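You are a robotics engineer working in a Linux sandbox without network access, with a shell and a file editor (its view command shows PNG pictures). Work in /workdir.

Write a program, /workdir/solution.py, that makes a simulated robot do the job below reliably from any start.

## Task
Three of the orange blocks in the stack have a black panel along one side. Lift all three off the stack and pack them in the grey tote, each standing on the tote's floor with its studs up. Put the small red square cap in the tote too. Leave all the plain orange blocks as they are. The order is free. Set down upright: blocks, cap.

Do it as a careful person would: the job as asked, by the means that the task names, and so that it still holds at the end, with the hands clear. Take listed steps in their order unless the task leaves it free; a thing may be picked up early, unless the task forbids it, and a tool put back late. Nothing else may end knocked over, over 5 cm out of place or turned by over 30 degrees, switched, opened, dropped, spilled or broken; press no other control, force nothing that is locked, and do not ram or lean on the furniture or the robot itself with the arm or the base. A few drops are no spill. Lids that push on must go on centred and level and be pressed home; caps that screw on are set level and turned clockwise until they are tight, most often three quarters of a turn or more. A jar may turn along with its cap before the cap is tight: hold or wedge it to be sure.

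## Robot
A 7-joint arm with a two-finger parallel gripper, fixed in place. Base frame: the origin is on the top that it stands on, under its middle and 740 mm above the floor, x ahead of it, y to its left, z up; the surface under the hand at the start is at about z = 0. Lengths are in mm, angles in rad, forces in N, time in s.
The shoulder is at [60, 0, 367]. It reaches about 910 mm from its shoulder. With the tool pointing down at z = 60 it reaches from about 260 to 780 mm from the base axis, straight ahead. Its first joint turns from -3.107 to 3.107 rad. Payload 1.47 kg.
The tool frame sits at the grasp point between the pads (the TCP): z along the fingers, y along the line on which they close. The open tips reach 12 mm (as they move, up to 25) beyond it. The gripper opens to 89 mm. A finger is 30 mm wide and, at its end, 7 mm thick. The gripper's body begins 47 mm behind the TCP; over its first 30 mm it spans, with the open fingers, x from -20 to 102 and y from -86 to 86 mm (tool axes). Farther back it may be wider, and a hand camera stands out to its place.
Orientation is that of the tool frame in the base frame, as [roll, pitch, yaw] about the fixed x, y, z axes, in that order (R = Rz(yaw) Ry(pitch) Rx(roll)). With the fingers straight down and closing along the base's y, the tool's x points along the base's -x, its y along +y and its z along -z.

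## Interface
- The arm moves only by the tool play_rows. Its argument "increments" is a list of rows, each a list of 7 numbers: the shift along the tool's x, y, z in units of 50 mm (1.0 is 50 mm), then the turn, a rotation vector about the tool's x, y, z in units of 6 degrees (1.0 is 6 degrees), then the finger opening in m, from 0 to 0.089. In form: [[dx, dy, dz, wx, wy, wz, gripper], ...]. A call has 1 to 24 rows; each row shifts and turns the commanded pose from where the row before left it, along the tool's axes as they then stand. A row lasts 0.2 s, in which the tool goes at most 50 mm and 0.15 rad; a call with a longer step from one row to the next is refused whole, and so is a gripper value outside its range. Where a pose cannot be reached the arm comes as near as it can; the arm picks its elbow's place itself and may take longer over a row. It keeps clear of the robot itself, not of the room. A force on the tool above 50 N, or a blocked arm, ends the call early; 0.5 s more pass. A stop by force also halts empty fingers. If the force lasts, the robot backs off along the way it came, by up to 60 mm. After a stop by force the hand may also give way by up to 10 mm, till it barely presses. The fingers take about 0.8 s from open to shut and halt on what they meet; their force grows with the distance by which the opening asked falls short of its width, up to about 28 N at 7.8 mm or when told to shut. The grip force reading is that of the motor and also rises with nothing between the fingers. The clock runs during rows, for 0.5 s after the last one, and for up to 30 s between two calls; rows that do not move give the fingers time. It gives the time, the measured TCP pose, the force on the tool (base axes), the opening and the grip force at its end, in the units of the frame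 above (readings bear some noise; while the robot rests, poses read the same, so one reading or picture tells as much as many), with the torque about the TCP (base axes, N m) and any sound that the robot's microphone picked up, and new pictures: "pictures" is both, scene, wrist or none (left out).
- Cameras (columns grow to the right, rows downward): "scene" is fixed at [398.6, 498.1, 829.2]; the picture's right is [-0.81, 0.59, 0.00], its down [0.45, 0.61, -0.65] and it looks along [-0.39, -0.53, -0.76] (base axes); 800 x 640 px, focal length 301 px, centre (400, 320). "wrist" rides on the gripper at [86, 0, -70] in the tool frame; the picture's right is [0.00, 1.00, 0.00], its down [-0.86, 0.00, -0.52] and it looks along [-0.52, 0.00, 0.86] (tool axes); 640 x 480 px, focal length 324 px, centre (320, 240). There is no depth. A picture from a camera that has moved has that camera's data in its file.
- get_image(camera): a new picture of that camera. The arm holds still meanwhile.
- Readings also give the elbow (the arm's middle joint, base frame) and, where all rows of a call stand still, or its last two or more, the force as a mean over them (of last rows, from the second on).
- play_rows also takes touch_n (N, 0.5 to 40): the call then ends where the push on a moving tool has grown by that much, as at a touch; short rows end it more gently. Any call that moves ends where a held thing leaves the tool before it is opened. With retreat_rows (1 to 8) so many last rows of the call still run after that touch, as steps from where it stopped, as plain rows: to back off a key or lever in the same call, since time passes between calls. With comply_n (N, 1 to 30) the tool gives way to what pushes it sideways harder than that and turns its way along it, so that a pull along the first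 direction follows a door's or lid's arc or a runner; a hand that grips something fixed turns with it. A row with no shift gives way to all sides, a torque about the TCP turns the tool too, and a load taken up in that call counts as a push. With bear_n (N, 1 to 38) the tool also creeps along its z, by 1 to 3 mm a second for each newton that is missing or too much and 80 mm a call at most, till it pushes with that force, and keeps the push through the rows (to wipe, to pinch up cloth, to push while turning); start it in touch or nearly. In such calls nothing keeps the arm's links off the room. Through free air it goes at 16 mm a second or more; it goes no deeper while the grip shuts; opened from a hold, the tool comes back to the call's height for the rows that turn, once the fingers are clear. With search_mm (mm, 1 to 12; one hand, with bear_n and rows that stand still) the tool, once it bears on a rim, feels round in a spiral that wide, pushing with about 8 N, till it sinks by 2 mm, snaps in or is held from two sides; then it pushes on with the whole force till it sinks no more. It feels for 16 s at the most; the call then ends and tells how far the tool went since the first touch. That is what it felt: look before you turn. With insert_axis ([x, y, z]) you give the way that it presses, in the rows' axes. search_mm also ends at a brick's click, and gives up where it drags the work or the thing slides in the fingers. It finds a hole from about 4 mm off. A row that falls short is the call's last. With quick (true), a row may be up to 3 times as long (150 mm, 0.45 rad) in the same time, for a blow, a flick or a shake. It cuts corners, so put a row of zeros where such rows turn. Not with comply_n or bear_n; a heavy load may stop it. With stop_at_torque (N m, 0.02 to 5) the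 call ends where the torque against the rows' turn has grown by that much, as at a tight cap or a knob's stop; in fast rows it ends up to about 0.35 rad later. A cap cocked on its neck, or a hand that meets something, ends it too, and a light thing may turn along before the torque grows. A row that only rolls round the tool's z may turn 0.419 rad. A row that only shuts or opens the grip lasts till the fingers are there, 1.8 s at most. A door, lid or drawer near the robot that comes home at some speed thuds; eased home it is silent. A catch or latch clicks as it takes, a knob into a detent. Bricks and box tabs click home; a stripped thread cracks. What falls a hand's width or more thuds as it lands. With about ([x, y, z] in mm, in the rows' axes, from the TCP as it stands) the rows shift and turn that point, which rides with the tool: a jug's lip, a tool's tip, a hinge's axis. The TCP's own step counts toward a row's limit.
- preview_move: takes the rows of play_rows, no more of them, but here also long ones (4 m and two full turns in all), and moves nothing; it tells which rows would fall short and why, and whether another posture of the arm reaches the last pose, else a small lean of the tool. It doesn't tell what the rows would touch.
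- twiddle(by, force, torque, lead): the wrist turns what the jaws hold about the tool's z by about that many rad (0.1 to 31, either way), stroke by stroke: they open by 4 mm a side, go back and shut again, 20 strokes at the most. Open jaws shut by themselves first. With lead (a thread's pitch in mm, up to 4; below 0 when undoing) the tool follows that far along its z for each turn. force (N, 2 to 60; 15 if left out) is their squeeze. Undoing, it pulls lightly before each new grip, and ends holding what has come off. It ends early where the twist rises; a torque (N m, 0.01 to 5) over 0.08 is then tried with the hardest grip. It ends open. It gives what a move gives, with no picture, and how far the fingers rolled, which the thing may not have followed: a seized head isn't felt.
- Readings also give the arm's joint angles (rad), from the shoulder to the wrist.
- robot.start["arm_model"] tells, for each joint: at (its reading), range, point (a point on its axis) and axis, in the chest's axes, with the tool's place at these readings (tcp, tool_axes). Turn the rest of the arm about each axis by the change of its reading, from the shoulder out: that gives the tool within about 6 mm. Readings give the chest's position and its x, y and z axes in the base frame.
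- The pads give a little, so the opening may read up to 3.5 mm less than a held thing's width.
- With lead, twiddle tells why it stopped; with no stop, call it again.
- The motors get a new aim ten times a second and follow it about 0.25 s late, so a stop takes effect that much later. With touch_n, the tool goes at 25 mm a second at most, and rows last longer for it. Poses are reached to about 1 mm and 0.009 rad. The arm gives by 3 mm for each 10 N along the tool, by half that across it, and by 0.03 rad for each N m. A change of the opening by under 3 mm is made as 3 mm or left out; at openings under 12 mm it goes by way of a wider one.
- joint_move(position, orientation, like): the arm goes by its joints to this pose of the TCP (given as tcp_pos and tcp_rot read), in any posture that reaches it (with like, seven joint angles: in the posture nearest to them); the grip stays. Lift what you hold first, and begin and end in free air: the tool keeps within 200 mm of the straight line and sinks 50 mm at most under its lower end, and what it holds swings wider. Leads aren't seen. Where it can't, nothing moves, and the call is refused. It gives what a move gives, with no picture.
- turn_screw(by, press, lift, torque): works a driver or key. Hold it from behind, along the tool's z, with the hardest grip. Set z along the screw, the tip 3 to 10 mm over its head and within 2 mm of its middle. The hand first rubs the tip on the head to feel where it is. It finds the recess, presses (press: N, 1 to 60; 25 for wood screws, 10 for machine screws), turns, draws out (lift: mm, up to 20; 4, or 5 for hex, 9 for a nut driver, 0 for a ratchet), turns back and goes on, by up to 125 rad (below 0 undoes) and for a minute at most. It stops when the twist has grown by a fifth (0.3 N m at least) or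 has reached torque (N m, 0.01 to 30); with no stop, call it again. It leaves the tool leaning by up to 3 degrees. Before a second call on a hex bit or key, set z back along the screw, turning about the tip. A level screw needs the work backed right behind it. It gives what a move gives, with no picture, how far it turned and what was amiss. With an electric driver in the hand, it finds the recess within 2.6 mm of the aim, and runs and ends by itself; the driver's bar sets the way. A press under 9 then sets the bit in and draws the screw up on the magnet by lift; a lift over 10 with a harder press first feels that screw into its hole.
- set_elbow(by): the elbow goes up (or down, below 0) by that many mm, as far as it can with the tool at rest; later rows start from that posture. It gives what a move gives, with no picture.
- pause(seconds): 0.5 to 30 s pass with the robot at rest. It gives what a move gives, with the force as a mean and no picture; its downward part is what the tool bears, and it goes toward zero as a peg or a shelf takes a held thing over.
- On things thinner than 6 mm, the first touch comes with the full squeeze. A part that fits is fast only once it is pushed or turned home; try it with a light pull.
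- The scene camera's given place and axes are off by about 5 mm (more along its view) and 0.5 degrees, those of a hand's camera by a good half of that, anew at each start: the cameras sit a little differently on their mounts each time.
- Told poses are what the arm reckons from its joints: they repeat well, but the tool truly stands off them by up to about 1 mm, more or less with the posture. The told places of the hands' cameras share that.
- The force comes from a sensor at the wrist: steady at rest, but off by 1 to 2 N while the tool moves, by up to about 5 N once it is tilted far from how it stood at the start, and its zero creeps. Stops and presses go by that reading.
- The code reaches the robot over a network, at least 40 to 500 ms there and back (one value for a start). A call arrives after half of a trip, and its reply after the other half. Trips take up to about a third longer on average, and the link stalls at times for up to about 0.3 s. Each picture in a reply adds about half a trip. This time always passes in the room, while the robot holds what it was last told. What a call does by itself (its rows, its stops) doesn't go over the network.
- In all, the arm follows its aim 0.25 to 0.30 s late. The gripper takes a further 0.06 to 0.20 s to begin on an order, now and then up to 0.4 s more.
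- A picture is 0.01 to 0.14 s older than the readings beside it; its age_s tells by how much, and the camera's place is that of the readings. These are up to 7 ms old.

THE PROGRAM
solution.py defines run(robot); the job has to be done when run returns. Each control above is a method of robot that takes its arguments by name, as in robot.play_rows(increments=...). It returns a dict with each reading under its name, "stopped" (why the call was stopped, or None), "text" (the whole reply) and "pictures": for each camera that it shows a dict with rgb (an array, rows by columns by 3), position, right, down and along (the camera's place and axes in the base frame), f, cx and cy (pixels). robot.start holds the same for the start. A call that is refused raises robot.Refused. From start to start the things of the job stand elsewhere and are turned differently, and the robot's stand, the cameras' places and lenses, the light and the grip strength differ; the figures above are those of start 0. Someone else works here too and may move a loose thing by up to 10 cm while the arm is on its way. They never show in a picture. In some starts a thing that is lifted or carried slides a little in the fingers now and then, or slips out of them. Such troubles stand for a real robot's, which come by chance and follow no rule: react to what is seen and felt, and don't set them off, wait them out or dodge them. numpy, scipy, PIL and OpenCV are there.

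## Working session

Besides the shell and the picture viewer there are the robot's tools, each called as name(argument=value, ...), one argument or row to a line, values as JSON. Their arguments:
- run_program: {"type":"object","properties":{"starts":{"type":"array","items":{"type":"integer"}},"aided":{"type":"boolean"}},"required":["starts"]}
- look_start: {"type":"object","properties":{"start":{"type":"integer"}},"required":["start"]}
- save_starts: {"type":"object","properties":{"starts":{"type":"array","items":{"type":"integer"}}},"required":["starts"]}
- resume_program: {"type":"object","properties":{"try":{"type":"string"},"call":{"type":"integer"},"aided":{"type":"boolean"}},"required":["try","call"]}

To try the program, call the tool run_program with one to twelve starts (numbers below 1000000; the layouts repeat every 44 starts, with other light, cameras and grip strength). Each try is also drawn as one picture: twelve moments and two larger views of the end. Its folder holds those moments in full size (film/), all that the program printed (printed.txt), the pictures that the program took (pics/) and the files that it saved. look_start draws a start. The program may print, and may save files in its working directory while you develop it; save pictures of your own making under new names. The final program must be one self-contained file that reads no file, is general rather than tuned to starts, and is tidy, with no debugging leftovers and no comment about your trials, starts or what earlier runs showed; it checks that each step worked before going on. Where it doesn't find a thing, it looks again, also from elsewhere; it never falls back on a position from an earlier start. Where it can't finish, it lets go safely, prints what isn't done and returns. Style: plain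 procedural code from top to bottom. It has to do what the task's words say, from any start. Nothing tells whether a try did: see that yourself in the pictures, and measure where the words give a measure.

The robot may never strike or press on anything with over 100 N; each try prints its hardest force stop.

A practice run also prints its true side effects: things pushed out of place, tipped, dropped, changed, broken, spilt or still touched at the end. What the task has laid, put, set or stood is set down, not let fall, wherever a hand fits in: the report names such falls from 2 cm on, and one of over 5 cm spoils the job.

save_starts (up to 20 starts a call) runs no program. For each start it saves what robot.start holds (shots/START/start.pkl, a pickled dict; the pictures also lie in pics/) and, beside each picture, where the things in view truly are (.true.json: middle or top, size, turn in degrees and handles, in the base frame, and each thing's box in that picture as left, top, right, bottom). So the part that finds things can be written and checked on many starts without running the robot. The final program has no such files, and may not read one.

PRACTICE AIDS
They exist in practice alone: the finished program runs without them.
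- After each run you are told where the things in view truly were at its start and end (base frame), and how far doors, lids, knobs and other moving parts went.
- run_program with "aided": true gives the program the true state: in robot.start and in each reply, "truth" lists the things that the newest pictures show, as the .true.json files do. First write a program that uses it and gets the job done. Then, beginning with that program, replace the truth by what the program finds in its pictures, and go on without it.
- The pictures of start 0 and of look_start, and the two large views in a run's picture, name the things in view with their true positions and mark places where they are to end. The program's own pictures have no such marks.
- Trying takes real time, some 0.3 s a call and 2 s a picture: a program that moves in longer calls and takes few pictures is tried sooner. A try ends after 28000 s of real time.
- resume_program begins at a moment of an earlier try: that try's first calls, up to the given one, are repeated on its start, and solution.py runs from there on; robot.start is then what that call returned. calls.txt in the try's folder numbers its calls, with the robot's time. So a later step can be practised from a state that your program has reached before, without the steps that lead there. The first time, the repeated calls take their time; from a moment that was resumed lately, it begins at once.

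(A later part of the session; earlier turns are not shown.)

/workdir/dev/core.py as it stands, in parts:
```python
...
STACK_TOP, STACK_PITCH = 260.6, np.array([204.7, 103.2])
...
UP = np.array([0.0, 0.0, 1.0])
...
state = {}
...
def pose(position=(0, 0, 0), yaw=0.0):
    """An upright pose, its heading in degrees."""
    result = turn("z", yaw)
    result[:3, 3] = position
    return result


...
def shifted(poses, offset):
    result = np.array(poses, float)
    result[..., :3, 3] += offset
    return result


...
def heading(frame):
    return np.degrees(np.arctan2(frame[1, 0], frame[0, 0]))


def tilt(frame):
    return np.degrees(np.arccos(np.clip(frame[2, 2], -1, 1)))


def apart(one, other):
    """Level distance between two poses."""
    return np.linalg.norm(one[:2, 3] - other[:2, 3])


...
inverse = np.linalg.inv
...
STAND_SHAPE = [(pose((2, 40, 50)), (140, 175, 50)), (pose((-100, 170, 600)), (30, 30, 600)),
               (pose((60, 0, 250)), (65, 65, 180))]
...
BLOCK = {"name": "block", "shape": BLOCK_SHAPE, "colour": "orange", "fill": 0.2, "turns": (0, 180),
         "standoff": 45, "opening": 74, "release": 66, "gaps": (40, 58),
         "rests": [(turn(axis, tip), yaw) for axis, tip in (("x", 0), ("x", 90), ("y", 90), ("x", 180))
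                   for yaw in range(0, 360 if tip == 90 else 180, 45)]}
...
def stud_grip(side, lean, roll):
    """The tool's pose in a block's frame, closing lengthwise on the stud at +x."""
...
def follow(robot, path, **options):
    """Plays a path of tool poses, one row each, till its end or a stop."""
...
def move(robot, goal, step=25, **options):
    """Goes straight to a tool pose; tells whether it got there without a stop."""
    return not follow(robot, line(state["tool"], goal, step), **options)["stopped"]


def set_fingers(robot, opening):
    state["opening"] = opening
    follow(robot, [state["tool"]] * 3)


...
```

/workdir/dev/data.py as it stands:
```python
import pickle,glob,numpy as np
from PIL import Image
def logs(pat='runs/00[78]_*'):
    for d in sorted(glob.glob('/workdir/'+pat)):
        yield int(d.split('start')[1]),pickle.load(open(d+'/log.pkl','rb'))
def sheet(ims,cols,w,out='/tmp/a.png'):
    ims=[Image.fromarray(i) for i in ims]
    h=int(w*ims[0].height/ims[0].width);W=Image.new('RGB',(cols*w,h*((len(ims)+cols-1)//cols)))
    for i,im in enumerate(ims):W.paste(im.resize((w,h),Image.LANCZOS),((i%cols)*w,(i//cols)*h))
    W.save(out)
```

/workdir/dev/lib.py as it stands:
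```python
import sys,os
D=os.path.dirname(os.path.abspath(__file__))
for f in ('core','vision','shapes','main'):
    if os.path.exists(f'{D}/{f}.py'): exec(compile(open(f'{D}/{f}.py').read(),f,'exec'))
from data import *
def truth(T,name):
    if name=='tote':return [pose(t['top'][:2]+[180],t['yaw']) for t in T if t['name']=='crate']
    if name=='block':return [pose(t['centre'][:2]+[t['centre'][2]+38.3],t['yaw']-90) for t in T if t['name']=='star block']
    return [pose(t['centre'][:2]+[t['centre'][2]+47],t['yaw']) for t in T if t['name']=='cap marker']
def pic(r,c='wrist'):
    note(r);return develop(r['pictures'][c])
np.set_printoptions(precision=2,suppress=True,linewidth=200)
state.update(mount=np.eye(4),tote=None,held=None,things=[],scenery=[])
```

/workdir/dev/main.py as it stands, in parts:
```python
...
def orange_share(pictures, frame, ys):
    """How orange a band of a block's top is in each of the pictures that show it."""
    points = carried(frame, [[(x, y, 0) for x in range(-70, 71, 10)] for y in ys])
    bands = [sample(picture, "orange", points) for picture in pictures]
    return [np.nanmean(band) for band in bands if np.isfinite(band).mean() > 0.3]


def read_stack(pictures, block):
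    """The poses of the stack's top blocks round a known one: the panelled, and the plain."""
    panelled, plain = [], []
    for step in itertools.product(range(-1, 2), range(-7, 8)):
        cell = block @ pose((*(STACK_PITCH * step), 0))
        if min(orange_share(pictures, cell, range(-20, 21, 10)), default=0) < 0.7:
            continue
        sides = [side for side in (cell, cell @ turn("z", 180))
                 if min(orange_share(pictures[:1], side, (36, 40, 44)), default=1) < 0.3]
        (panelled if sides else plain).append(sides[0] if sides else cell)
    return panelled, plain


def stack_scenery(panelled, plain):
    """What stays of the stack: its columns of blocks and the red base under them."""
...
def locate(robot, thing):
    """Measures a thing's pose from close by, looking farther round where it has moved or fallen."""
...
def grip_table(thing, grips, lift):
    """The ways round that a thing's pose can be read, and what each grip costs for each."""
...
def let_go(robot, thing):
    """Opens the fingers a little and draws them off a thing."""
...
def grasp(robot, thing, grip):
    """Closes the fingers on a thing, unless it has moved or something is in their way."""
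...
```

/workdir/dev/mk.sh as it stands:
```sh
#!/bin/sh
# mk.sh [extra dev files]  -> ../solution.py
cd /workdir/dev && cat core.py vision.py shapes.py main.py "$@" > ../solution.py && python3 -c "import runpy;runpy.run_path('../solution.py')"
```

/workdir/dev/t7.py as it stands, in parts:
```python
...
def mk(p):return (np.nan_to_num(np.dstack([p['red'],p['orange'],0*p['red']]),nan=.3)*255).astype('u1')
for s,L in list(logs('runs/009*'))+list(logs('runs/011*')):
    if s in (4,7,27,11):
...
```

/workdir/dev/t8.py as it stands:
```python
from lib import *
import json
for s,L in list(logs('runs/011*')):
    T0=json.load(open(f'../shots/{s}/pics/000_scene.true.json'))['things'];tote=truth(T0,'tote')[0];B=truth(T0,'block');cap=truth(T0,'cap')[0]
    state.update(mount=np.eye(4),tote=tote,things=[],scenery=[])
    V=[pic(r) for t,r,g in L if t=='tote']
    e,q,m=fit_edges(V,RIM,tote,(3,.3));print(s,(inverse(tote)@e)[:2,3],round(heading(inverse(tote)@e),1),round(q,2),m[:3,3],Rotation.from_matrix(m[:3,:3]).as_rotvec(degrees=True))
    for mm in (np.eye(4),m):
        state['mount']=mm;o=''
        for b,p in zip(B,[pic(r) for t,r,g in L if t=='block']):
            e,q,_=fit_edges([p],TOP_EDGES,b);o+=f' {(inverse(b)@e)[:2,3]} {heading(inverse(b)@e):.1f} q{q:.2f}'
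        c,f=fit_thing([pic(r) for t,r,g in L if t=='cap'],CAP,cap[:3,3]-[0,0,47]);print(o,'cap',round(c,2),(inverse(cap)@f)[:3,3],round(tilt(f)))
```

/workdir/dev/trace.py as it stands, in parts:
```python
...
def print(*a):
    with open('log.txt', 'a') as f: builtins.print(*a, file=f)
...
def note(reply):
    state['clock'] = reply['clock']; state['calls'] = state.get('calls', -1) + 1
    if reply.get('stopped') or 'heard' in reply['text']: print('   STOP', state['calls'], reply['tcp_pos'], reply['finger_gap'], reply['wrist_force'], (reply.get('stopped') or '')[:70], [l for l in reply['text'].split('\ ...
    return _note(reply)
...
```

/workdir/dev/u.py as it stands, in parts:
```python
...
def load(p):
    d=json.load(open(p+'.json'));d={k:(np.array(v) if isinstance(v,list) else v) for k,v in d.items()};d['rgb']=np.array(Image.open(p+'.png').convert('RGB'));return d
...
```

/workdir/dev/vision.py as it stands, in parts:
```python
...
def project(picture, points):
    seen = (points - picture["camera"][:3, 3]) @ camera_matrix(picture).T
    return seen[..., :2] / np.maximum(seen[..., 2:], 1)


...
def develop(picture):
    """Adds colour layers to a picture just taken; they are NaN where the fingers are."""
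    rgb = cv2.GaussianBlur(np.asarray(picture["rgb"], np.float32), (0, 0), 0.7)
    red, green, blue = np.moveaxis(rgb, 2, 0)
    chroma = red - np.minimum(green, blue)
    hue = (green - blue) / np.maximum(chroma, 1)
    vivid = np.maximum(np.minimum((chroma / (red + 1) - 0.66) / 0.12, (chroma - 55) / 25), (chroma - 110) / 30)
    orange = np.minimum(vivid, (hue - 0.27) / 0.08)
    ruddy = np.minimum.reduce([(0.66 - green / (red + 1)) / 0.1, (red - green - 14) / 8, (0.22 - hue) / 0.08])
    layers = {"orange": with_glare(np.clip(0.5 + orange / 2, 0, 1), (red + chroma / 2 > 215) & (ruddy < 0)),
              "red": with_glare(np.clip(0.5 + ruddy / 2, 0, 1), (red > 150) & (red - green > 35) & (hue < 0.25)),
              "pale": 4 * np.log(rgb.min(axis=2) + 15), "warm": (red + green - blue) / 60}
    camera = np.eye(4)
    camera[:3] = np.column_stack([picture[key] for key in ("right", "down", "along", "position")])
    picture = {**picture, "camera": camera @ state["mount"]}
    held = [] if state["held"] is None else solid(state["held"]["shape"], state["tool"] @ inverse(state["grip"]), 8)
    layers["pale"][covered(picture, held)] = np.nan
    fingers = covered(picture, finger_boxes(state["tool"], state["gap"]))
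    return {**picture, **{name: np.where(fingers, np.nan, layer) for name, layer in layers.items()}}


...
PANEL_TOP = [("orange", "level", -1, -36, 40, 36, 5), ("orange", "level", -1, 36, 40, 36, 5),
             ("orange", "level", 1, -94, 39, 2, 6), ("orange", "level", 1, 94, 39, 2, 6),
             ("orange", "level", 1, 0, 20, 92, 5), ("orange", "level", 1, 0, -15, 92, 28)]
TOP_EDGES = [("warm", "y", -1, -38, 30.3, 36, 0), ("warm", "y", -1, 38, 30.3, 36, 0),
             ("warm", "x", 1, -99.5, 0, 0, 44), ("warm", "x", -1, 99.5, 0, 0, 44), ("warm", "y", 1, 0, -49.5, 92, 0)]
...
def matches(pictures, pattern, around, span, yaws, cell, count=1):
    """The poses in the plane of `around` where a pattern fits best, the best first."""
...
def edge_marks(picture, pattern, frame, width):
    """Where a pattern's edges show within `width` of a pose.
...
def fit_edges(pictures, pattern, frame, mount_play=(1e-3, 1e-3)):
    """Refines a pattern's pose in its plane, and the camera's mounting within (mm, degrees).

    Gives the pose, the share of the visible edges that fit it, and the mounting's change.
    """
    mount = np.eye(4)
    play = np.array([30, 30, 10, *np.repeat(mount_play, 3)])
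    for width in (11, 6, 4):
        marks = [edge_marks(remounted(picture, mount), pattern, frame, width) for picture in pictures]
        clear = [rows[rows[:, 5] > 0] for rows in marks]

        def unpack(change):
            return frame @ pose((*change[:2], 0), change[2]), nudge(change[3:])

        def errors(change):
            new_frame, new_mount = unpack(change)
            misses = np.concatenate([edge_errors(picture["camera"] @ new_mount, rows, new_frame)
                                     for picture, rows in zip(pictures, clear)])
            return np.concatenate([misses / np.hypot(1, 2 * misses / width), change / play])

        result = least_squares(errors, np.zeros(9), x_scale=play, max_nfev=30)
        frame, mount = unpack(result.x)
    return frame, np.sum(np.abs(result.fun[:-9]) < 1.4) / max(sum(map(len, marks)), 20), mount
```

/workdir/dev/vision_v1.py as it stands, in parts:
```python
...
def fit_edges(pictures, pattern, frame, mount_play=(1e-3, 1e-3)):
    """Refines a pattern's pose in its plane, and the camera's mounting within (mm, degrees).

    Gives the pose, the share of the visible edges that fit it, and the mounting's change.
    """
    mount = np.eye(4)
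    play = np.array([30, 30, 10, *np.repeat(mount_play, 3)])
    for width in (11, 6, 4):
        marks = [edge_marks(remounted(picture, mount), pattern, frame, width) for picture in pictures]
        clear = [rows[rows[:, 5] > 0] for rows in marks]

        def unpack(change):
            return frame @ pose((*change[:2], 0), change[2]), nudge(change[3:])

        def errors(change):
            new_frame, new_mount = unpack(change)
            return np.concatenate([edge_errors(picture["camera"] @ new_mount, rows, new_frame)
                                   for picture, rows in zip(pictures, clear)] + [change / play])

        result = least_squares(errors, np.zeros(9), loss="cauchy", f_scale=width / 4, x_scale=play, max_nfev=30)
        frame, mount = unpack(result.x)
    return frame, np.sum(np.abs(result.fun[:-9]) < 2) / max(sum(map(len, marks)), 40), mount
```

```bash
cd /workdir; cut -c1-210 runs/012_start0/log.txt; ls runs/012_start0/pics | head -5
```

```text
30 c16 fit_tote([pic5 pic6 pic7] <548.4 -367.0 180.0 h24.0 t0> [2.50 0.20]) -> [<551.1 -366.6 180.0 h24.5 t0> 1.00 <0.4 -0.8 1.0 h-0.0 t0>] gap 88.8 [0.1s]
36 c18 fit_stacked(pic8 <53.9 -650.1 260.6 h-48.0 t0>) -> <50.3 -651.5 260.6 h-48.0 t0> gap 88.8 [0.0s]
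36 c18 fit_thing([pic0 pic1 pic2 pic3 pic4] block:NoneNone [ 920. -140.   55.]) -> [0.64 <909.6 -208.9 56.8 h-69.6 t88>] gap 88.8 [0.8s]
36 c18 fit_thing([pic0 pic1 pic2 pic3 pic4] cap:NoneNone [ 170. -210.   55.] True) -> [0.21 <159.4 -222.2 94.0 h27.6 t0>] gap 88.8 [0.0s]
41 c21 refit([pic9] cap:standing<159.4 -222.2 94.0 h27.6 t0> <159.4 -222.2 94.0 h27.6 t0>) -> <158.6 -223.0 94.0 h26.9 t0> gap 88.8 [0.0s]
41 c21 locate( cap:standing<159.4 -222.2 94.0 h27.6 t0>) -> True gap 88.8 [0.1s]
46 c24 fit_stacked(pic10 <264.0 -734.7 260.6 h-48.0 t0>) -> <264.2 -733.5 260.6 h-47.8 t0> gap 88.8 [0.0s]
46 c24 locate( block:stacked<264.0 -734.7 260.6 h-48.0 t0>) -> True gap 88.8 [0.1s]
46 c24 plan_block(block:stacked<264.2 -733.5 260.6 h-47.8 t0>) -> [<264.2 -733.5 260.6 h132.2 t0> <50.5 0.7 27.8 h90.0 t155> <632.8 -397.5 105.6 h-155.5 t0>] gap 88.8 [0.3s]
46 c24 lifted(<229.7 -696.5 288.4 h-137.8 t155> 69.00) -> <229.7 -696.5 357.4 h-137.8 t155> gap 88.8 [0.0s]
46 c24 route(block:stacked<264.2 -733.5 260.6 h132.2 t0> <50.5 0.7 27.8 h90.0 t155> <229.7 -696.5 357.4 h-137.8 t155> <587.2 -419.1 344.4 h-65.5 t155>) -> list26 gap 88.8 [0.3s]
57 c28 grasp( block:stacked<264.2 -733.5 260.6 h132.2 t0> <50.5 0.7 27.8 h90.0 t155>) -> True gap 53.1 [0.0s]
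66 c32 tote_in_place(pic11) -> True gap 53.1 [0.0s]
   STOP 33 [588.3, -418.9, 134.2] 53.1 [0.6, 0.7, 0.5] stopped in row 11: the force on the tool changed by as much as was ask []
76 c33 lower( block:stacked<264.2 -733.5 260.6 h132.2 t0> <632.8 -397.5 105.6 h-155.5 t0> 15) -> True gap 53.1 [0.0s]
86 c39 fit_tote([pic12] <551.1 -366.6 180.0 h24.5 t0>) -> [<551.0 -366.5 180.0 h24.6 t0> 1.00 <0.0 0.0 0.0 h-0.0 t0>] gap 88.8 [0.1s]
86 c39 refit([pic12] block:packed<634.2 -397.5 105.6 h-155.6 t0> <634.2 -397.5 105.6 h-155.6 t0>) -> <635.0 -397.9 105.6 h-155.4 t0> gap 88.8 [0.0s]
89 c41 fit_stacked(pic13 <127.1 -582.5 260.6 h-48.0 t0>) -> <126.4 -582.0 260.6 h-47.9 t0> gap 88.8 [0.0s]
89 c41 locate( block:stacked<127.1 -582.5 260.6 h-48.0 t0>) -> True gap 88.8 [0.1s]
89 c41 plan_block(block:stacked<126.4 -582.0 260.6 h-47.9 t0>) -> [<126.4 -582.0 260.6 h-47.9 t0> <50.5 0.0 23.5 h-90.0 t180> <452.9 -421.3 105.6 h114.6 t0>] gap 88.8 [0.1s]
89 c41 lifted(<160.2 -619.5 284.1 h-137.9 t180> 69.00) -> <160.2 -619.5 353.1 h-137.9 t180> gap 88.8 [0.0s]
89 c41 route(block:stacked<126.4 -582.0 260.6 h-47.9 t0> <50.5 0.0 23.5 h-90.0 t180> <160.2 -619.5 353.1 h-137.9 t180> <431.9 -375.3 340.1 h24.6 t180>) -> list44 gap 88.8 [0.3s]
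101 c45 grasp( block:stacked<126.4 -582.0 260.6 h-47.9 t0> <50.5 0.0 23.5 h-90.0 t180>) -> True gap 53.1 [0.0s]
114 c49 tote_in_place(pic14) -> True gap 53.1 [0.0s]
   STOP 50 [432.3, -376.0, 129.4] 53.1 [-0.4, -0.1, 0.5] stopped in row 11: the force on the tool changed by as much as was ask []
125 c50 lower( block:stacked<126.4 -582.0 260.6 h-47.9 t0> <452.9 -421.3 105.6 h114.6 t0> 15) -> True gap 53.1 [0.0s]
136 c56 fit_tote([pic15] <551.0 -366.5 180.0 h24.6 t0>) -> [<550.9 -366.4 180.0 h24.6 t0> 1.00 <0.0 0.0 0.0 h0.0 t0>] gap 88.8 [0.1s]
136 c56 refit([pic15] block:packed<453.5 -421.8 105.6 h114.8 t0> <453.5 -421.8 105.6 h114.8 t0>) -> <451.5 -420.9 105.6 h114.7 t0> gap 88.8 [0.0s]
136 c56 refit([pic15] block:packed<634.2 -397.5 105.6 h-155.6 t0> <634.2 -397.5 105.6 h-155.6 t0>) -> <634.0 -398.3 105.6 h-155.5 t0> gap 88.8 [0.0s]
138 c58 fit_stacked(pic16 <50.3 -651.5 260.6 h-48.0 t0>) -> <50.6 -651.5 260.6 h-48.0 t0> gap 88.8 [0.0s]
138 c58 locate( block:stacked<50.3 -651.5 260.6 h-48.0 t0>) -> True gap 88.8 [0.1s]
138 c58 plan_block(block:stacked<50.6 -651.5 260.6 h-48.0 t0>) -> [<50.6 -651.5 260.6 h132.0 t0> <50.5 0.0 23.5 h90.0 t180> <581.0 -284.4 105.6 h-155.4 t0>] gap 88.8 [0.1s]
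138 c58 lifted(<16.8 -614.0 284.1 h-138.0 t180> 69.00) -> <16.8 -614.0 353.1 h-138.0 t180> gap 88.8 [0.0s]
138 c58 route(block:stacked<50.6 -651.5 260.6 h132.0 t0> <50.5 0.0 23.5 h90.0 t180> <16.8 -614.0 353.1 h-138.0 t180> <535.1 -305.4 340.1 h-65.4 t180>) -> list26 gap 88.8 [0.3s]
150 c62 grasp( block:stacked<50.6 -651.5 260.6 h132.0 t0> <50.5 0.0 23.5 h90.0 t180>) -> True gap 53.1 [0.0s]
159 c66 tote_in_place(pic17) -> True gap 53.1 [0.0s]
   STOP 67 [534.7, -306.8, 129.6] 53.1 [0.0, -0.1, -2.0] stopped in row 11: the force on the tool changed by as much as was ask []
170 c67 lower( block:stacked<50.6 -651.5 260.6 h132.0 t0> <581.0 -284.4 105.6 h-155.4 t0> 15) -> True gap 53.1 [0.0s]
179 c73 fit_tote([pic18] <550.9 -366.4 180.0 h24.6 t0>) -> [<550.8 -366.5 180.0 h24.5 t0> 1.00 <-0.0 0.0 0.0 h0.0 t0>] gap 88.8 [0.1s]
179 c73 refit([pic18] block:packed<580.5 -285.6 105.6 h-155.2 t0> <580.5 -285.6 105.6 h-155.2 t0>) -> <581.1 -285.4 105.6 h-155.0 t0> gap 88.8 [0.0s]
179 c73 refit([pic18] block:packed<453.5 -421.8 105.6 h114.8 t0> <453.5 -421.8 105.6 h114.8 t0>) -> <451.1 -421.1 105.6 h114.6 t0> gap 88.8 [0.0s]
179 c73 refit([pic18] block:packed<634.2 -397.5 105.6 h-155.6 t0> <634.2 -397.5 105.6 h-155.6 t0>) -> <633.8 -398.2 105.6 h-155.5 t0> gap 88.8 [0.0s]
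183 c76 refit([pic19] cap:standing<158.6 -223.0 94.0 h26.9 t0> <158.6 -223.0 94.0 h26.9 t0>) -> <158.5 -222.8 94.0 h26.8 t0> gap 88.8 [0.0s]
183 c76 locate( cap:standing<158.6 -223.0 94.0 h26.9 t0>) -> True gap 88.8 [0.1s]
183 c76 plan_cap(cap:standing<158.5 -222.8 94.0 h26.8 t0>) -> [<158.5 -222.8 94.0 h-63.2 t0> <39.0 -5.0 -7.2 h90.0 t155> <626.3 -264.4 199.6 h-65.2 t0>] gap 88.8 [0.2s]
183 c76 lifted(<171.6 -259.8 86.8 h26.8 t155> 228.00) -> <171.6 -259.8 121.0 h26.8 t155> gap 88.8 [0.0s]
183 c76 route(cap:standing<158.5 -222.8 94.0 h-63.2 t0> <39.0 -5.0 -7.2 h90.0 t155> <171.6 -259.8 121.0 h26.8 t155> <638.2 -301.9 301.8 h24.8 t155>) -> list24 gap 88.8 [0.4s]
199 c80 refit([pic20] cap:standing<158.5 -222.8 94.0 h-63.2 t0> <158.5 -222.8 94.0 h-63.2 t0>) -> <158.1 -223.1 94.0 h-63.5 t0> gap 39.3 [0.0s]
206 c82 grasp( cap:standing<158.5 -222.8 94.0 h-63.2 t0> <39.0 -5.0 -7.2 h90.0 t155>) -> True gap 7.9 [0.1s]
213 c85 tote_in_place(pic21) -> True gap 7.9 [0.0s]
213 c85 refit([pic21] cap:standing<158.1 -223.1 94.0 h-63.5 t0> <627.2 -264.3 308.1 h-65.1 t0> [2]) -> <627.2 -264.3 310.2 h-65.1 t0> gap 7.9 [0.0s]
   STOP 86 [638.3, -301.6, 192.0] 7.9 [0.3, -0.6, 1.0] stopped in row 6: the force on the tool changed by as much as was aske []
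219 c86 lower( cap:standing<158.1 -223.1 94.0 h-63.5 t0> <626.3 -264.4 199.6 h-65.2 t0> -2.13) -> True gap 7.9 [0.0s]
228 c91 fit_tote([pic22] <550.8 -366.5 180.0 h24.5 t0>) -> [<551.1 -366.7 180.0 h24.5 t0> 1.00 <-0.0 -0.0 0.0 h-0.0 t0>] gap 88.8 [0.1s]
228 c91 refit([pic22] block:packed<580.5 -285.6 105.6 h-155.2 t0> <580.5 -285.6 105.6 h-155.2 t0>) -> <580.5 -285.6 105.6 h-154.7 t0> gap 88.8 [0.0s]
228 c91 refit([pic22] block:packed<453.5 -421.8 105.6 h114.8 t0> <453.5 -421.8 105.6 h114.8 t0>) -> <451.9 -421.0 105.6 h114.6 t0> gap 88.8 [0.0s]
228 c91 refit([pic22] block:packed<634.2 -397.5 105.6 h-155.6 t0> <634.2 -397.5 105.6 h-155.6 t0>) -> <633.9 -398.5 105.6 h-155.6 t0> gap 88.8 [0.0s]
228 c91 refit([pic22] cap:packed<626.4 -264.1 199.6 h-65.1 t0> <626.4 -264.1 199.6 h-65.1 t0>) -> <627.0 -261.6 199.6 h-65.7 t0> gap 88.8 [0.0s]
END ['block:packed<580.5 -285.6 105.6 h-155.2 t0> x1', 'block:packed<453.5 -421.8 105.6 h114.8 t0> x1', 'block:packed<634.2 -397.5 105.6 h-155.6 t0> x1', 'cap:packed<626.4 -264.1 199.6 h-65.1 t0> x1']
000_scene.json
000_scene.png
000_wrist.json
000_wrist.png
002_wrist.json
```

```bash
cd /workdir/dev; cat > t9.py <<'E'
from lib import *
import json
ims=[]
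for s,L in list(logs('runs/009*'))+list(logs('runs/011*')):
    if s not in (4,5,18,20):continue
    T0=json.load(open(f'../shots/{s}/pics/000_scene.true.json'))['things'];B=truth(T0,'block')
    sw=[pic(r) for t,r,g in L if t=='sweep'];p=[pic(r) for t,r,g in L if t in('calib','stack')][0]
    b0=matches(sw,PANEL_TOP,pose((350,0,STACK_TOP)),900,np.arange(0,360,4),5,2)[0][1]
    sc,b1=matches([p],PANEL_TOP,b0,30,np.arange(-6,7,1),2)[0]
    b,q,_=fit_edges([p],TOP_EDGES,b1);t=min(B,key=lambda x:apart(x,b))
    print(s,sc,q,[((inverse(t)@x)[:2,3],round(heading(inverse(t)@x),1)) for x in (b0,b1,b)],[orange_share([p],x,(36,40,44)) for x in B])
    im=cv2.resize(p['rgb'],None,fx=2,fy=2)
    for m in edge_marks(p,TOP_EDGES,b1,11):cv2.circle(im,(int(2*(m[0]+320)),int(2*(m[1]+240))),2,(0,0,255) if m[5] else (255,0,0),-1)
    c=(2*project(p,b[:3,3])).astype(int);ims.append(cv2.getRectSubPix(im,(800,600),tuple(map(float,c))))
sheet(ims,2,600)
E
python3 t9.py
```

```text
18 0.999169307962629 0.5396825396825397 [(array([-3.39, -1.84]), np.float64(-1.0)), (array([-5.39, -1.88]), np.float64(1.0)), (array([-0.37, -3.23]), np.float64(-0.0))] [[np.float32(0.0)], [np.float32(0.0)], [np.float32(0.0)]]
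4 0.989757913024921 0.5396825396825397 [(array([-1.64,  4.52]), np.float64(-1.0)), (array([2.32, 6.59]), np.float64(1.0)), (array([-1.51,  0.92]), np.float64(0.4))] [[np.float32(0.17400247)], [np.float32(0.120414056)], [np.float32(7.073421e-05)]]
5 0.9997766995382845 0.5714285714285714 [(array([-2.07,  2.7 ]), np.float64(-1.0)), (array([1.97, 4.63]), np.float64(-1.0)), (array([ 1.37, -0.24]), np.float64(2.8))] [[np.float32(0.0010797392)], [np.float32(1.6246024e-05)], [np.float32(0.0)]]
20 0.9999545659009378 1.0 [(array([2.84, 3.15]), np.float64(3.0)), (array([0.84, 1.15]), np.float64(-0.0)), (array([1.33, 0.77]), np.float64(0.4))] [[], [np.float32(0.0025408992)], [np.float32(0.00016049875)]]
```

View /tmp/a.png

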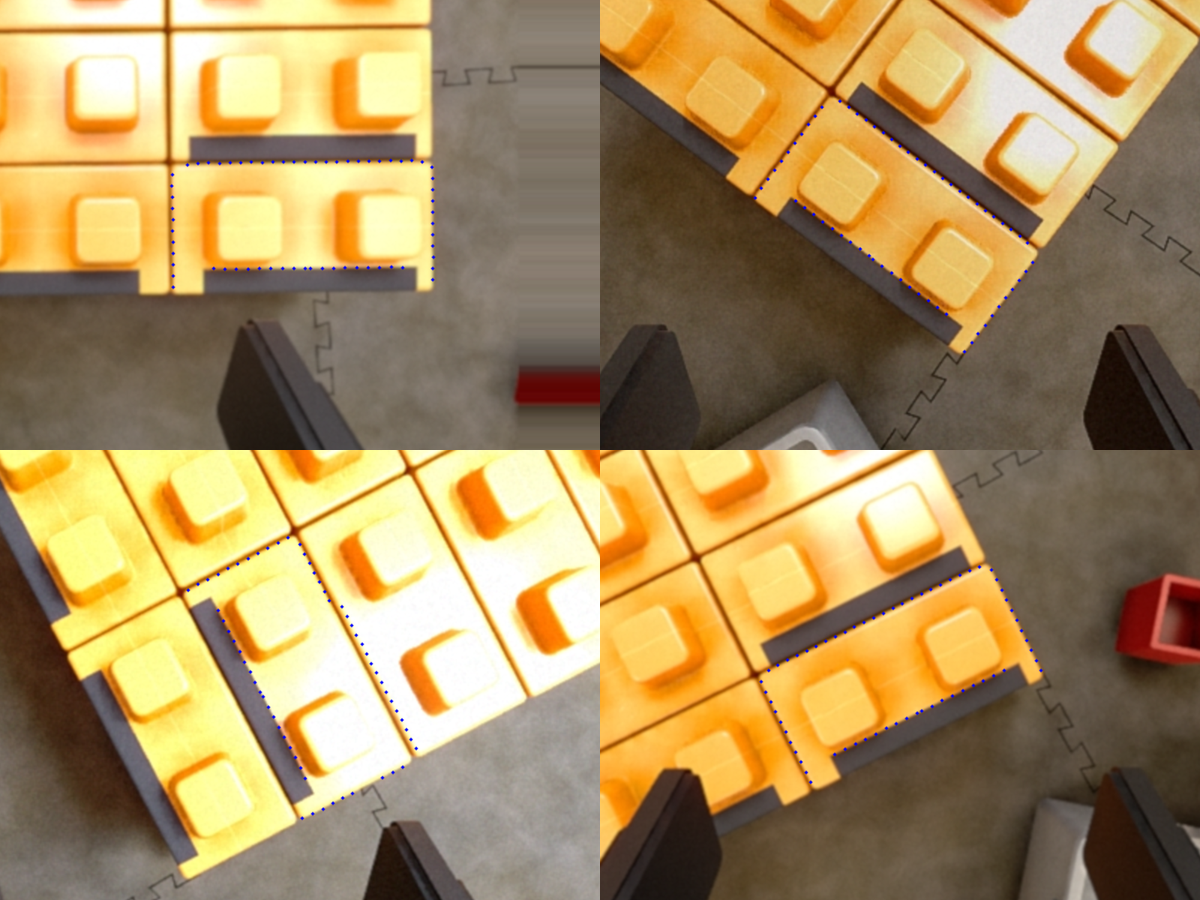

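```bash
cd /workdir/dev; python3 - <<'E'
s=open('vision.py').read()
s=s.replace('(red + green - blue) / 60','(red + green - 0.3 * blue) / 60')
s=s.replace("misses / np.hypot(1, 2 * misses / width)","misses / np.hypot(1, misses / 4)").replace("np.abs(result.fun[:-9]) < 1.4","np.abs(result.fun[:-9]) < 2")
s=s.replace("play = np.array([30, 30, 10, *np.repeat(mount_play, 3)])","play = np.array([30, 30, 10, *np.repeat(mount_play, (3, 2)), 1e-3])")
open('vision.py','w').write(s)
s=open('main.py').read()
s=s.replace("min(orange_share(pictures[:1], side, (36, 40, 44)), default=1) < 0.3","min(orange_share(pictures, side, (36, 40, 44))[:1], default=1) < 0.4")
open('main.py','w').write(s)
E
python3 t8.py; python3 t6.py | grep -v "^    "; sed -n 34,38p ../runs/008_start5/calls.txt
cat > exp1.py <<'E'

def setup(robot):
    note(robot.start)
    state.update(opening=89, mount=np.eye(4), held=None, tote=pose((503,358,180),-77), survey=[], things=[],
                 scenery=[{"shape": STAND_SHAPE, "colour": "grey", "pose": pose()}])
    b=pose((602,-323,STACK_TOP),-3)
    c=lambda i,j:b@pose((204.7*i,-103.2*j,0))
    state['scenery']+=stack_scenery([c(0,0),c(1,0)],[c(i,j) for i in (0,1) for j in range(1,6)])
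def tr(robot,tag):
    r=follow(robot,[state['tool']],pictures='both')
    t=min([t for t in r['truth'] if t['name']=='star block'],key=lambda t:np.linalg.norm(t['centre']-state['tool'][:3,3]))
    print(tag,t['centre'],t['tilt'],t['foot_top_z'],'gap',r['finger_gap'],r['finger_force'],r['wrist_force'])
def run(robot):
    setup(robot)
    th={**BLOCK,'pose':pose((629,-17,370)),'status':'fallen'};state['things'].append(th)
    for lean in (90,70,45):
        th['status']='fallen';set_fingers(robot,89)
        locate(robot,th)
        if tilt(th['pose'])<45:break
        grips=np.array([stud_grip(s,lean,0) for s in(-1,1)])
        frames,costs=grip_table(th,grips,60);print(lean,costs)
        if not np.isfinite(costs.min()):continue
        i,j=np.unravel_index(np.argmin(costs),costs.shape);th['pose']=frames[i]
        if not grasp(robot,th,grips[j]):continue
        t0=state['tool'];tr(robot,'gripped')
        move(robot,shifted(t0,UP*30),8);tr(robot,'lift30');robot.pause(seconds=5);tr(robot,'later')
        move(robot,t0,8,touch_n=5);let_go(robot,th)
E
./mk.sh trace.py exp1.py
```

```text
0 [-0.79 -1.34] -0.5 1.0 [ 1.2  -1.28  0.97] [-0.18 -0.14 -0.  ]
 [-0.87  1.6 ] 0.2 q1.00 [-0.83  1.93] 0.1 q1.00 [-0.61  1.6 ] 0.0 q1.00 cap 0.09 [-1.26 -1.39  0.  ] 0
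 [-0.75  1.02] 0.1 q1.00 [-1.04  1.3 ] -0.0 q1.00 [-0.81  0.95] -0.1 q1.00 cap 0.08 [-1.09 -1.44  0.  ] 0
11 [ 0.72 -0.24] 0.1 1.0 [ 2.17  1.02 -2.31] [ 0.26 -0.47 -0.  ]
 [-1.09  2.24] 0.6 q1.00 [-1.45  1.46] 0.6 q1.00 [-2.14  1.69] 0.5 q1.00 cap 0.24 [-1.52 -3.43  0.  ] 0
 [-0.54  2.  ] 0.6 q1.00 [-0.55  1.09] 0.6 q1.00 [-1.42  1.34] 0.5 q1.00 cap 0.29 [-1.67 -1.8   0.  ] 0
20 [0.04 1.47] -0.1 1.0 [-0.3  -0.51  1.44] [ 0.05  0.1  -0.  ]
 [1.53 1.95] 0.6 q1.00 [0.96 1.2 ] 0.5 q1.00 [0.74 1.95] 0.4 q1.00 cap 0.32 [ 1.98 -0.59  0.  ] 0
 [1.29 1.17] 0.5 q1.00 [0.79 0.69] 0.4 q1.00 [0.78 1.2 ] 0.4 q1.00 cap 0.27 [1.25 0.08 0.  ] 0
10 1.57 1.22 q1.00 [3, 3, 3] 11 [] 1.1s
14 1.99 1.19 q1.00 [1, 1, 2] 6 [] 1.0s
17 2.26 1.03 q1.00 [3, 2, 3] 4 [] 0.9s
18 2.11 1.19 q0.92 [3, 3, 3] 6 [] 1.0s
27 2.36 1.33 q1.00 [5, 5, 4] 6 [] 1.0s
4 2.05 1.15 q0.81 [3, 3, 3] 4 [] 1.0s
5 2.34 1.36 q1.00 [3, 4, 3] 6 [] 1.0s
7 2.05 1.20 q1.00 [1, 1, 1] 4 [] 1.0s
0 1.99 1.33 q1.00 [2, 2, 2] 6 [] 0.9s
11 2.45 1.38 q1.00 [2, 2, 4] 6 [] 1.1s
20 2.38 1.40 q1.00 [2, 2, 3] 6 [] 1.1s
34 72.8 s play_rows
35 74.7 s play_rows
36 77.2 s play_rows
37 79.6 s joint_move
38 80.5 s play_rows
```

resume_program(
  try="008_start5",
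  call=38,
  aided=true,
)

```text
start 5: the program ran to its end; ended at 179 s after 69 calls; force stops 0; side effects: star blockb2 was dropped, not set down; star block was let fall 20 cm into its place; picture: runs/013_start5/film.png
truly, at the start (base frame, mm): star block middle [807.0, -333.0, 222.0], turned 87.0 degrees; crate top [503.0, 358.0, 4.0], turned -77.0 degrees; star block middle [602.0, -323.0, 222.0], turned 87.0 degrees; star block middle [598.0, -426.0, 222.0], turned 87.0 degrees; cap marker middle [278.0, -35.0, 47.0], turned -59.0 degrees; block middle [603.0, -323.0, 121.0], turned 87.0 degrees
truly, at the end (base frame, mm): star block middle [465.0, 479.0, 68.0], turned -73.0 degrees; crate top [503.0, 358.0, 4.0], turned -77.0 degrees; star block middle [571.0, 342.0, 68.0], turned 23.0 degrees; star block middle [598.0, -426.0, 222.0], turned 87.0 degrees; cap marker middle [278.0, -35.0, 47.0], turned -59.0 degrees; cap marker middle [700.0, 765.0, 47.0], turned 102.0 degrees; grey tote middle [503.0, 358.0, 90.0], turned -77.0 degrees; block middle [909.0, 532.0, 51.0], turned -114.0 degrees
```

```bash
cd /workdir; cut -c1-200 runs/013*/log.txt
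```

```text
   STOP 1 [565.5, 361.2, 343.8] 88.4 [-0.5, 0.4, -0.1]  ['heard: thud']
97 c15 fit_thing([pic2 pic3 pic4] block:fallen<629.0 -17.0 370.0 h0.0 t0> [529. 413.  70.] False) -> [2.80 <553.6 420.3 190.5 h114.3 t16>] gap 88.4 [0.6s]
110 c25 fit_thing([pic5 pic6 pic7] block:fallen<629.0 -17.0 370.0 h0.0 t0> [449. 513.  90.] False) -> [2.26 <540.6 366.6 238.4 h-59.2 t43>] gap 88.4 [0.8s]
127 c35 fit_thing([pic8 pic9 pic10] block:fallen<629.0 -17.0 370.0 h0.0 t0> [899. 583.  50.] False) -> [0.31 <893.4 501.0 56.0 h-23.9 t88>] gap 88.4 [0.6s]
127 c35 locate( block:fallen<629.0 -17.0 370.0 h0.0 t0>) -> True gap 88.4 [2.7s]
90 [[inf inf]
 [inf inf]]
152 c52 fit_thing([pic13 pic14 pic15] block:fallen<893.4 501.0 56.0 h-23.9 t88> [893.9 557.4  50. ] False) -> [0.35 <893.4 501.7 54.8 h-24.3 t87>] gap 88.4 [0.6s]
152 c52 locate( block:fallen<893.4 501.0 56.0 h-23.9 t88>) -> True gap 88.4 [0.9s]
70 [[inf inf]
 [inf inf]]
178 c69 fit_thing([pic18 pic19 pic20] block:fallen<893.4 501.7 54.8 h-24.3 t87> [894.2 558.   50. ] False) -> [0.35 <893.4 501.8 54.4 h-24.2 t88>] gap 88.4 [0.6s]
178 c69 locate( block:fallen<893.4 501.7 54.8 h-24.3 t87>) -> True gap 88.4 [0.9s]
45 [[inf inf]
 [inf inf]]
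```

```bash
cd /workdir/dev; python3 - <<'E'
s=open('exp1.py').read()
s=s.replace("pose((503,358,180),-77)","pose((399,242,180),-158)").replace("pose((602,-323,STACK_TOP),-3)","pose((654,-156,STACK_TOP),42)").replace("pose((629,-17,370))","pose((280,628,100))").replace("=='star block'","in('block','star block')")
s=s.replace("for lean in (90,70,45):","for lean in (90,70,55,40):")
s=s.replace("    t=min([","    t=min([dict(centre=[0,0,0],tilt=0,foot_top_z=0)]+[")
open('exp1.py','w').write(s)
E
./mk.sh trace.py exp1.py
```

```text
(no output)
```

run_program(
  starts=[11],
  aided=true,
)

```text
start 11: the program ran to its end; ended at 202 s after 98 calls; force stops 0; side effects: none; picture: runs/014_start11/film.png
truly, at the start (base frame, mm): star block middle [806.0, -19.0, 222.0], turned 132.0 degrees; crate top [399.0, 242.0, 4.0], turned -158.0 degrees; star block middle [654.0, -156.0, 222.0], turned 132.0 degrees; star block middle [724.0, -232.0, 222.0], turned 132.0 degrees; cap marker middle [242.0, -320.0, 47.0], turned -100.0 degrees; block middle [654.0, -156.0, 121.0], turned 132.0 degrees; grey tote middle [399.0, 242.0, 90.0], turned -158.0 degrees
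truly, at the end (base frame, mm): star block middle [806.0, -19.0, 222.0], turned 132.0 degrees; crate top [399.0, 242.0, 4.0], turned -158.0 degrees; star block middle [654.0, -156.0, 222.0], turned 132.0 degrees; star block middle [724.0, -232.0, 222.0], turned 132.0 degrees; cap marker middle [242.0, -320.0, 47.0], turned -100.0 degrees; block middle [271.0, 661.0, 51.0], turned -66.0 degrees; cap marker middle [-46.0, 682.0, 47.0], turned 147.0 degrees; scale middle [28.0, 933.0, 9.0], turned 138.0 degrees
```

```bash
cd /workdir; cut -c1-170 runs/014*/log.txt | grep -v "locate("
```

```text
18 c14 fit_thing([pic2 pic3 pic4] block:fallen<280.0 628.0 100.0 h0.0 t0> [220. 658.  50.] False) -> [0.66 <281.3 629.6 50.7 h21.5 t90>] gap 88.8 [0.7s]
90 [[0.                inf]
 [       inf 0.04179881]]
41 c19 grasp( block:fallen<281.3 629.6 50.7 h21.5 t90> <50.5 22.0 16.5 h-26.6 t90>) -> True gap 53.6 [0.0s]
gripped [267.0, 665.0, 51.0] 90 [0.0, 101.0] gap 53.6 27.5 [0.0, 0.1, -0.1]
lift30 [267.0, 665.0, 81.0] 90 [30.0, 131.0] gap 53.6 27.4 [0.0, 0.2, -2.1]
later [268.0, 665.0, 80.0] 90 [29.0, 131.0] gap 53.6 27.1 [-0.1, 0.2, -1.9]
79 c41 fit_thing([pic7 pic8 pic9] block:fallen<281.3 629.6 50.7 h21.5 t90> [222.7 656.8  50. ] False) -> [0.90 <283.1 629.6 50.7 h21.8 t90>] gap 88.8 [0.6s]
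70 [[0.0098022         inf]
 [       inf 0.62194073]]
102 c46 grasp( block:fallen<283.1 629.6 50.7 h21.8 t90> <50.5 16.9 23.1 h-90.0 t110>) -> True gap 53.6 [0.0s]
gripped [269.0, 666.0, 51.0] 90 [0.0, 101.0] gap 53.6 27.4 [0.7, 0.0, 1.9]
lift30 [270.0, 663.0, 68.0] 72 [0.0, 136.0] gap 53.6 27.4 [0.3, 0.6, -0.8]
later [270.0, 663.0, 68.0] 72 [0.0, 136.0] gap 53.6 27.1 [-0.5, 0.4, -0.5]
141 c68 fit_thing([pic12 pic13 pic14] block:fallen<283.1 629.6 50.7 h21.8 t90> [224.3 656.8  50. ] False) -> [0.31 <284.0 629.7 50.7 h22.2 t90>] gap 88.4 [0.7s]
55 [[0.06380752        inf]
 [       inf 0.8219825 ]]
165 c73 grasp( block:fallen<284.0 629.7 50.7 h22.2 t90> <50.5 11.7 26.4 h-90.0 t125>) -> True gap 52.8 [0.0s]
gripped [270.0, 666.0, 51.0] 90 [0.0, 101.0] gap 52.8 27.6 [0.4, -0.2, 1.0]
lift30 [270.0, 664.0, 67.0] 73 [0.0, 134.0] gap 52.8 28.0 [-0.3, 0.9, -1.1]
later [270.0, 664.0, 67.0] 73 [0.0, 134.0] gap 52.8 27.1 [-0.5, 0.5, -0.8]
   STOP 78 [340.6, 624.1, 91.6] 52.8 [-0.8, 1.3, -0.9] stopped in row 2: the force on the tool changed by as much as was aske []
201 c95 fit_thing([pic17 pic18 pic19] block:fallen<284.0 629.7 50.7 h22.2 t90> [214.8 646.7  50. ] False) -> [0.71 <287.5 626.0 50.7 h24.3 t90>] gap 88.8 [0.7s]
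40 [[inf inf]
 [inf inf]]
```

```bash
cd /workdir/dev; python3 - <<'E'
s=open('exp1.py').read()
s=s.replace("for lean in (90,70,55,40):","for lean in (78,):")
a=s.index("        move(robot,shifted(t0,UP*30)")
s=s[:a]+'''        for h in (30,60,80,110):move(robot,shifted(t0,UP*h),8);tr(robot,f'lift{h}')
        robot.pause(seconds=3);tr(robot,'later')
        up=shifted(pose(th['pose'][:3,3],heading(th['pose'])),UP*110)
        for l2 in (-25,-40,0,15,30,0):
            move(robot,up@stud_grip((-1,1)[j],l2,0),8);tr(robot,f'lean{l2}')
        move(robot,shifted(state['tool'],-UP*70),8,touch_n=5);tr(robot,'down');th['pose']=up;let_go(robot,th);tr(robot,'free')
'''
open('exp1.py','w').write(s)
E
./mk.sh trace.py exp1.py
```

```text
(no output)
```

run_program(
  starts=[11],
  aided=true,
)

```text
start 11: the program ran to its end; ended at 86 s after 47 calls; force stops 0; side effects: none; picture: runs/015_start11/film.png
truly, at the start (base frame, mm): star block middle [806.0, -19.0, 222.0], turned 132.0 degrees; crate top [399.0, 242.0, 4.0], turned -158.0 degrees; star block middle [654.0, -156.0, 222.0], turned 132.0 degrees; star block middle [724.0, -232.0, 222.0], turned 132.0 degrees; cap marker middle [242.0, -320.0, 47.0], turned -100.0 degrees; block middle [654.0, -156.0, 121.0], turned 132.0 degrees; grey tote middle [399.0, 242.0, 90.0], turned -158.0 degrees
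truly, at the end (base frame, mm): star block middle [806.0, -19.0, 222.0], turned 132.0 degrees; crate top [399.0, 242.0, 4.0], turned -158.0 degrees; star block middle [654.0, -156.0, 222.0], turned 132.0 degrees; star block middle [724.0, -232.0, 222.0], turned 132.0 degrees; cap marker middle [242.0, -320.0, 47.0], turned -100.0 degrees; block middle [288.0, 627.0, 51.0], turned -69.0 degrees; cap marker middle [-46.0, 682.0, 47.0], turned 147.0 degrees; grey tote middle [399.0, 242.0, 90.0], turned -158.0 degrees; scale middle [28.0, 933.0, 9.0], turned 138.0 degrees
```

```bash
cd /workdir; cut -c1-170 runs/015*/log.txt | grep -v "locate("
```

```text
18 c14 fit_thing([pic2 pic3 pic4] block:fallen<280.0 628.0 100.0 h0.0 t0> [220. 658.  50.] False) -> [0.93 <281.3 629.7 50.7 h21.5 t90>] gap 88.8 [0.8s]
78 [[0.              inf]
 [      inf 0.1316332]]
42 c19 grasp( block:fallen<281.3 629.7 50.7 h21.5 t90> <50.5 19.2 20.7 h-90.0 t102>) -> True gap 53.6 [0.0s]
gripped [268.0, 666.0, 51.0] 90 [0.0, 101.0] gap 53.6 27.8 [-0.6, -0.2, 0.0]
lift30 [270.0, 663.0, 68.0] 72 [0.0, 135.0] gap 53.6 27.6 [-0.3, 0.5, -1.6]
lift60 [272.0, 656.0, 84.0] 50 [4.0, 164.0] gap 53.2 26.7 [-0.2, 0.4, -2.0]
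lift80 [272.0, 656.0, 104.0] 50 [24.0, 184.0] gap 53.2 27.2 [-0.2, 0.3, -1.8]
lift110 [272.0, 655.0, 134.0] 50 [54.0, 215.0] gap 53.2 27.2 [-0.1, 0.6, -1.9]
later [272.0, 655.0, 134.0] 49 [53.0, 214.0] gap 53.2 27.4 [-0.2, 0.4, -1.7]
   STOP 30 [327.7, 648.3, 188.1] 0.0 [-0.5, 0.6, 0.2] stopped in row 4: the held thing left the tool; the commanded pose is  []
lean-25 [288.0, 627.0, 51.0] 90 [0.0, 101.0] gap 0.0 21.6 [-0.6, 0.6, 0.1]
lean-40 [288.0, 627.0, 51.0] 90 [0.0, 101.0] gap 0.0 21.3 [-0.7, 0.8, 0.3]
lean0 [288.0, 627.0, 51.0] 90 [0.0, 101.0] gap 0.0 21.5 [0.0, 0.3, 0.1]
lean15 [288.0, 627.0, 51.0] 90 [0.0, 101.0] gap 0.0 21.4 [0.2, 0.2, 0.1]
lean30 [288.0, 627.0, 51.0] 90 [0.0, 101.0] gap 0.0 21.4 [0.1, 0.1, 0.1]
lean0 [288.0, 627.0, 51.0] 90 [0.0, 101.0] gap 0.0 21.3 [-0.1, 0.0, 0.2]
   STOP 42 [328.1, 648.3, 124.9] 0.0 [-0.2, -0.3, 1.0] stopped in row 9: the force on the tool changed by as much as was aske []
down [288.0, 627.0, 50.0] 90 [0.0, 101.0] gap 0.0 21.2 [-0.1, 0.1, 0.4]
free [288.0, 627.0, 51.0] 90 [0.0, 101.0] gap 66.0 0.0 [0.0, 0.2, 0.1]
```

```bash
cd /workdir/dev; python3 - <<'E'
s=open('exp1.py').read()
s=s.replace("        for h in (30,","        set_fingers(robot,state['gap']-1);tr(robot,'light')\n        for h in (30,").replace("robot.pause(seconds=3);","set_fingers(robot,0);").replace("(-25,-40,0,15,30,0)","(0,)")
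open('exp1.py','w').write(s)
E
./mk.sh trace.py exp1.py
```

```text
(no output)
```

run_program(
  starts=[55],
  aided=true,
)

```text
start 55: the program ran to its end; ended at 70 s after 39 calls; force stops 0; side effects: block fallen was pushed out of place; picture: runs/016_start55/film.png
truly, at the start (base frame, mm): star block middle [806.0, -19.0, 222.0], turned 132.0 degrees; crate top [399.0, 242.0, 4.0], turned -158.0 degrees; star block middle [654.0, -156.0, 222.0], turned 132.0 degrees; star block middle [724.0, -232.0, 222.0], turned 132.0 degrees; cap marker middle [242.0, -320.0, 47.0], turned -100.0 degrees; block middle [654.0, -156.0, 121.0], turned 132.0 degrees; block middle [724.0, -233.0, 121.0], turned 132.0 degrees
truly, at the end (base frame, mm): star block middle [806.0, -19.0, 222.0], turned 132.0 degrees; crate top [399.0, 242.0, 4.0], turned -158.0 degrees; star block middle [654.0, -156.0, 222.0], turned 132.0 degrees; star block middle [724.0, -232.0, 222.0], turned 132.0 degrees; cap marker middle [242.0, -320.0, 47.0], turned -100.0 degrees; block middle [282.0, 614.0, 51.0], turned -78.0 degrees; cap marker middle [-46.0, 682.0, 47.0], turned 147.0 degrees; grey tote middle [399.0, 242.0, 90.0], turned -158.0 degrees; scale middle [28.0, 933.0, 9.0], turned 138.0 degrees
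```

```bash
cd /workdir; cut -c1-170 runs/016*/log.txt | grep -v "locate("
```

```text
17 c14 fit_thing([pic2 pic3 pic4] block:fallen<280.0 628.0 100.0 h0.0 t0> [210. 658.  50.] False) -> [0.39 <277.7 632.5 50.7 h21.1 t90>] gap 88.9 [0.6s]
78 [[0.                inf]
 [       inf 0.13119291]]
   STOP 18 [332.9, 631.2, 69.6] 74.1 [0.3, -0.1, -0.1] stopped in row 5: the force on the tool changed by as much as was aske []
40 c19 grasp( block:fallen<277.7 632.5 50.7 h21.1 t90> <50.5 19.2 20.7 h-90.0 t102>) -> True gap 53.8 [0.0s]
gripped [265.0, 667.0, 51.0] 90 [0.0, 101.0] gap 53.8 27.5 [0.0, -0.8, 0.4]
light [265.0, 667.0, 51.0] 90 [0.0, 101.0] gap 53.8 4.6 [0.6, -0.1, 0.0]
lift30 [266.0, 667.0, 68.0] 73 [0.0, 136.0] gap 53.8 3.6 [0.3, -0.1, -1.1]
   STOP 25 [332.0, 631.0, 122.9] 53.0 [0.0, 0.2, -1.3] stopped in row 4: the held thing left the tool; the commanded pose is  []
lift60 [268.0, 666.0, 79.0] 60 [0.0, 158.0] gap 53.0 2.6 [0.2, 0.1, -1.2]
lift80 [273.0, 655.0, 78.0] 54 [0.0, 157.0] gap 52.3 0.8 [0.0, -0.2, 0.2]
lift110 [282.0, 614.0, 51.0] 90 [0.0, 101.0] gap 52.3 0.2 [0.3, -0.1, -0.3]
later [282.0, 614.0, 51.0] 90 [0.0, 101.0] gap 0.0 22.2 [0.3, -0.1, -0.2]
lean0 [282.0, 614.0, 51.0] 90 [0.0, 101.0] gap 0.0 22.4 [-0.1, 0.0, 0.1]
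   STOP 35 [325.6, 651.2, 125.4] 0.0 [0.3, 0.3, 0.0] stopped in row 9: the force on the tool changed by as much as was aske []
down [282.0, 614.0, 50.0] 90 [0.0, 101.0] gap 0.0 22.7 [0.4, 0.1, -0.1]
free [282.0, 614.0, 51.0] 90 [0.0, 101.0] gap 66.3 0.0 [0.3, -0.2, -0.2]
```

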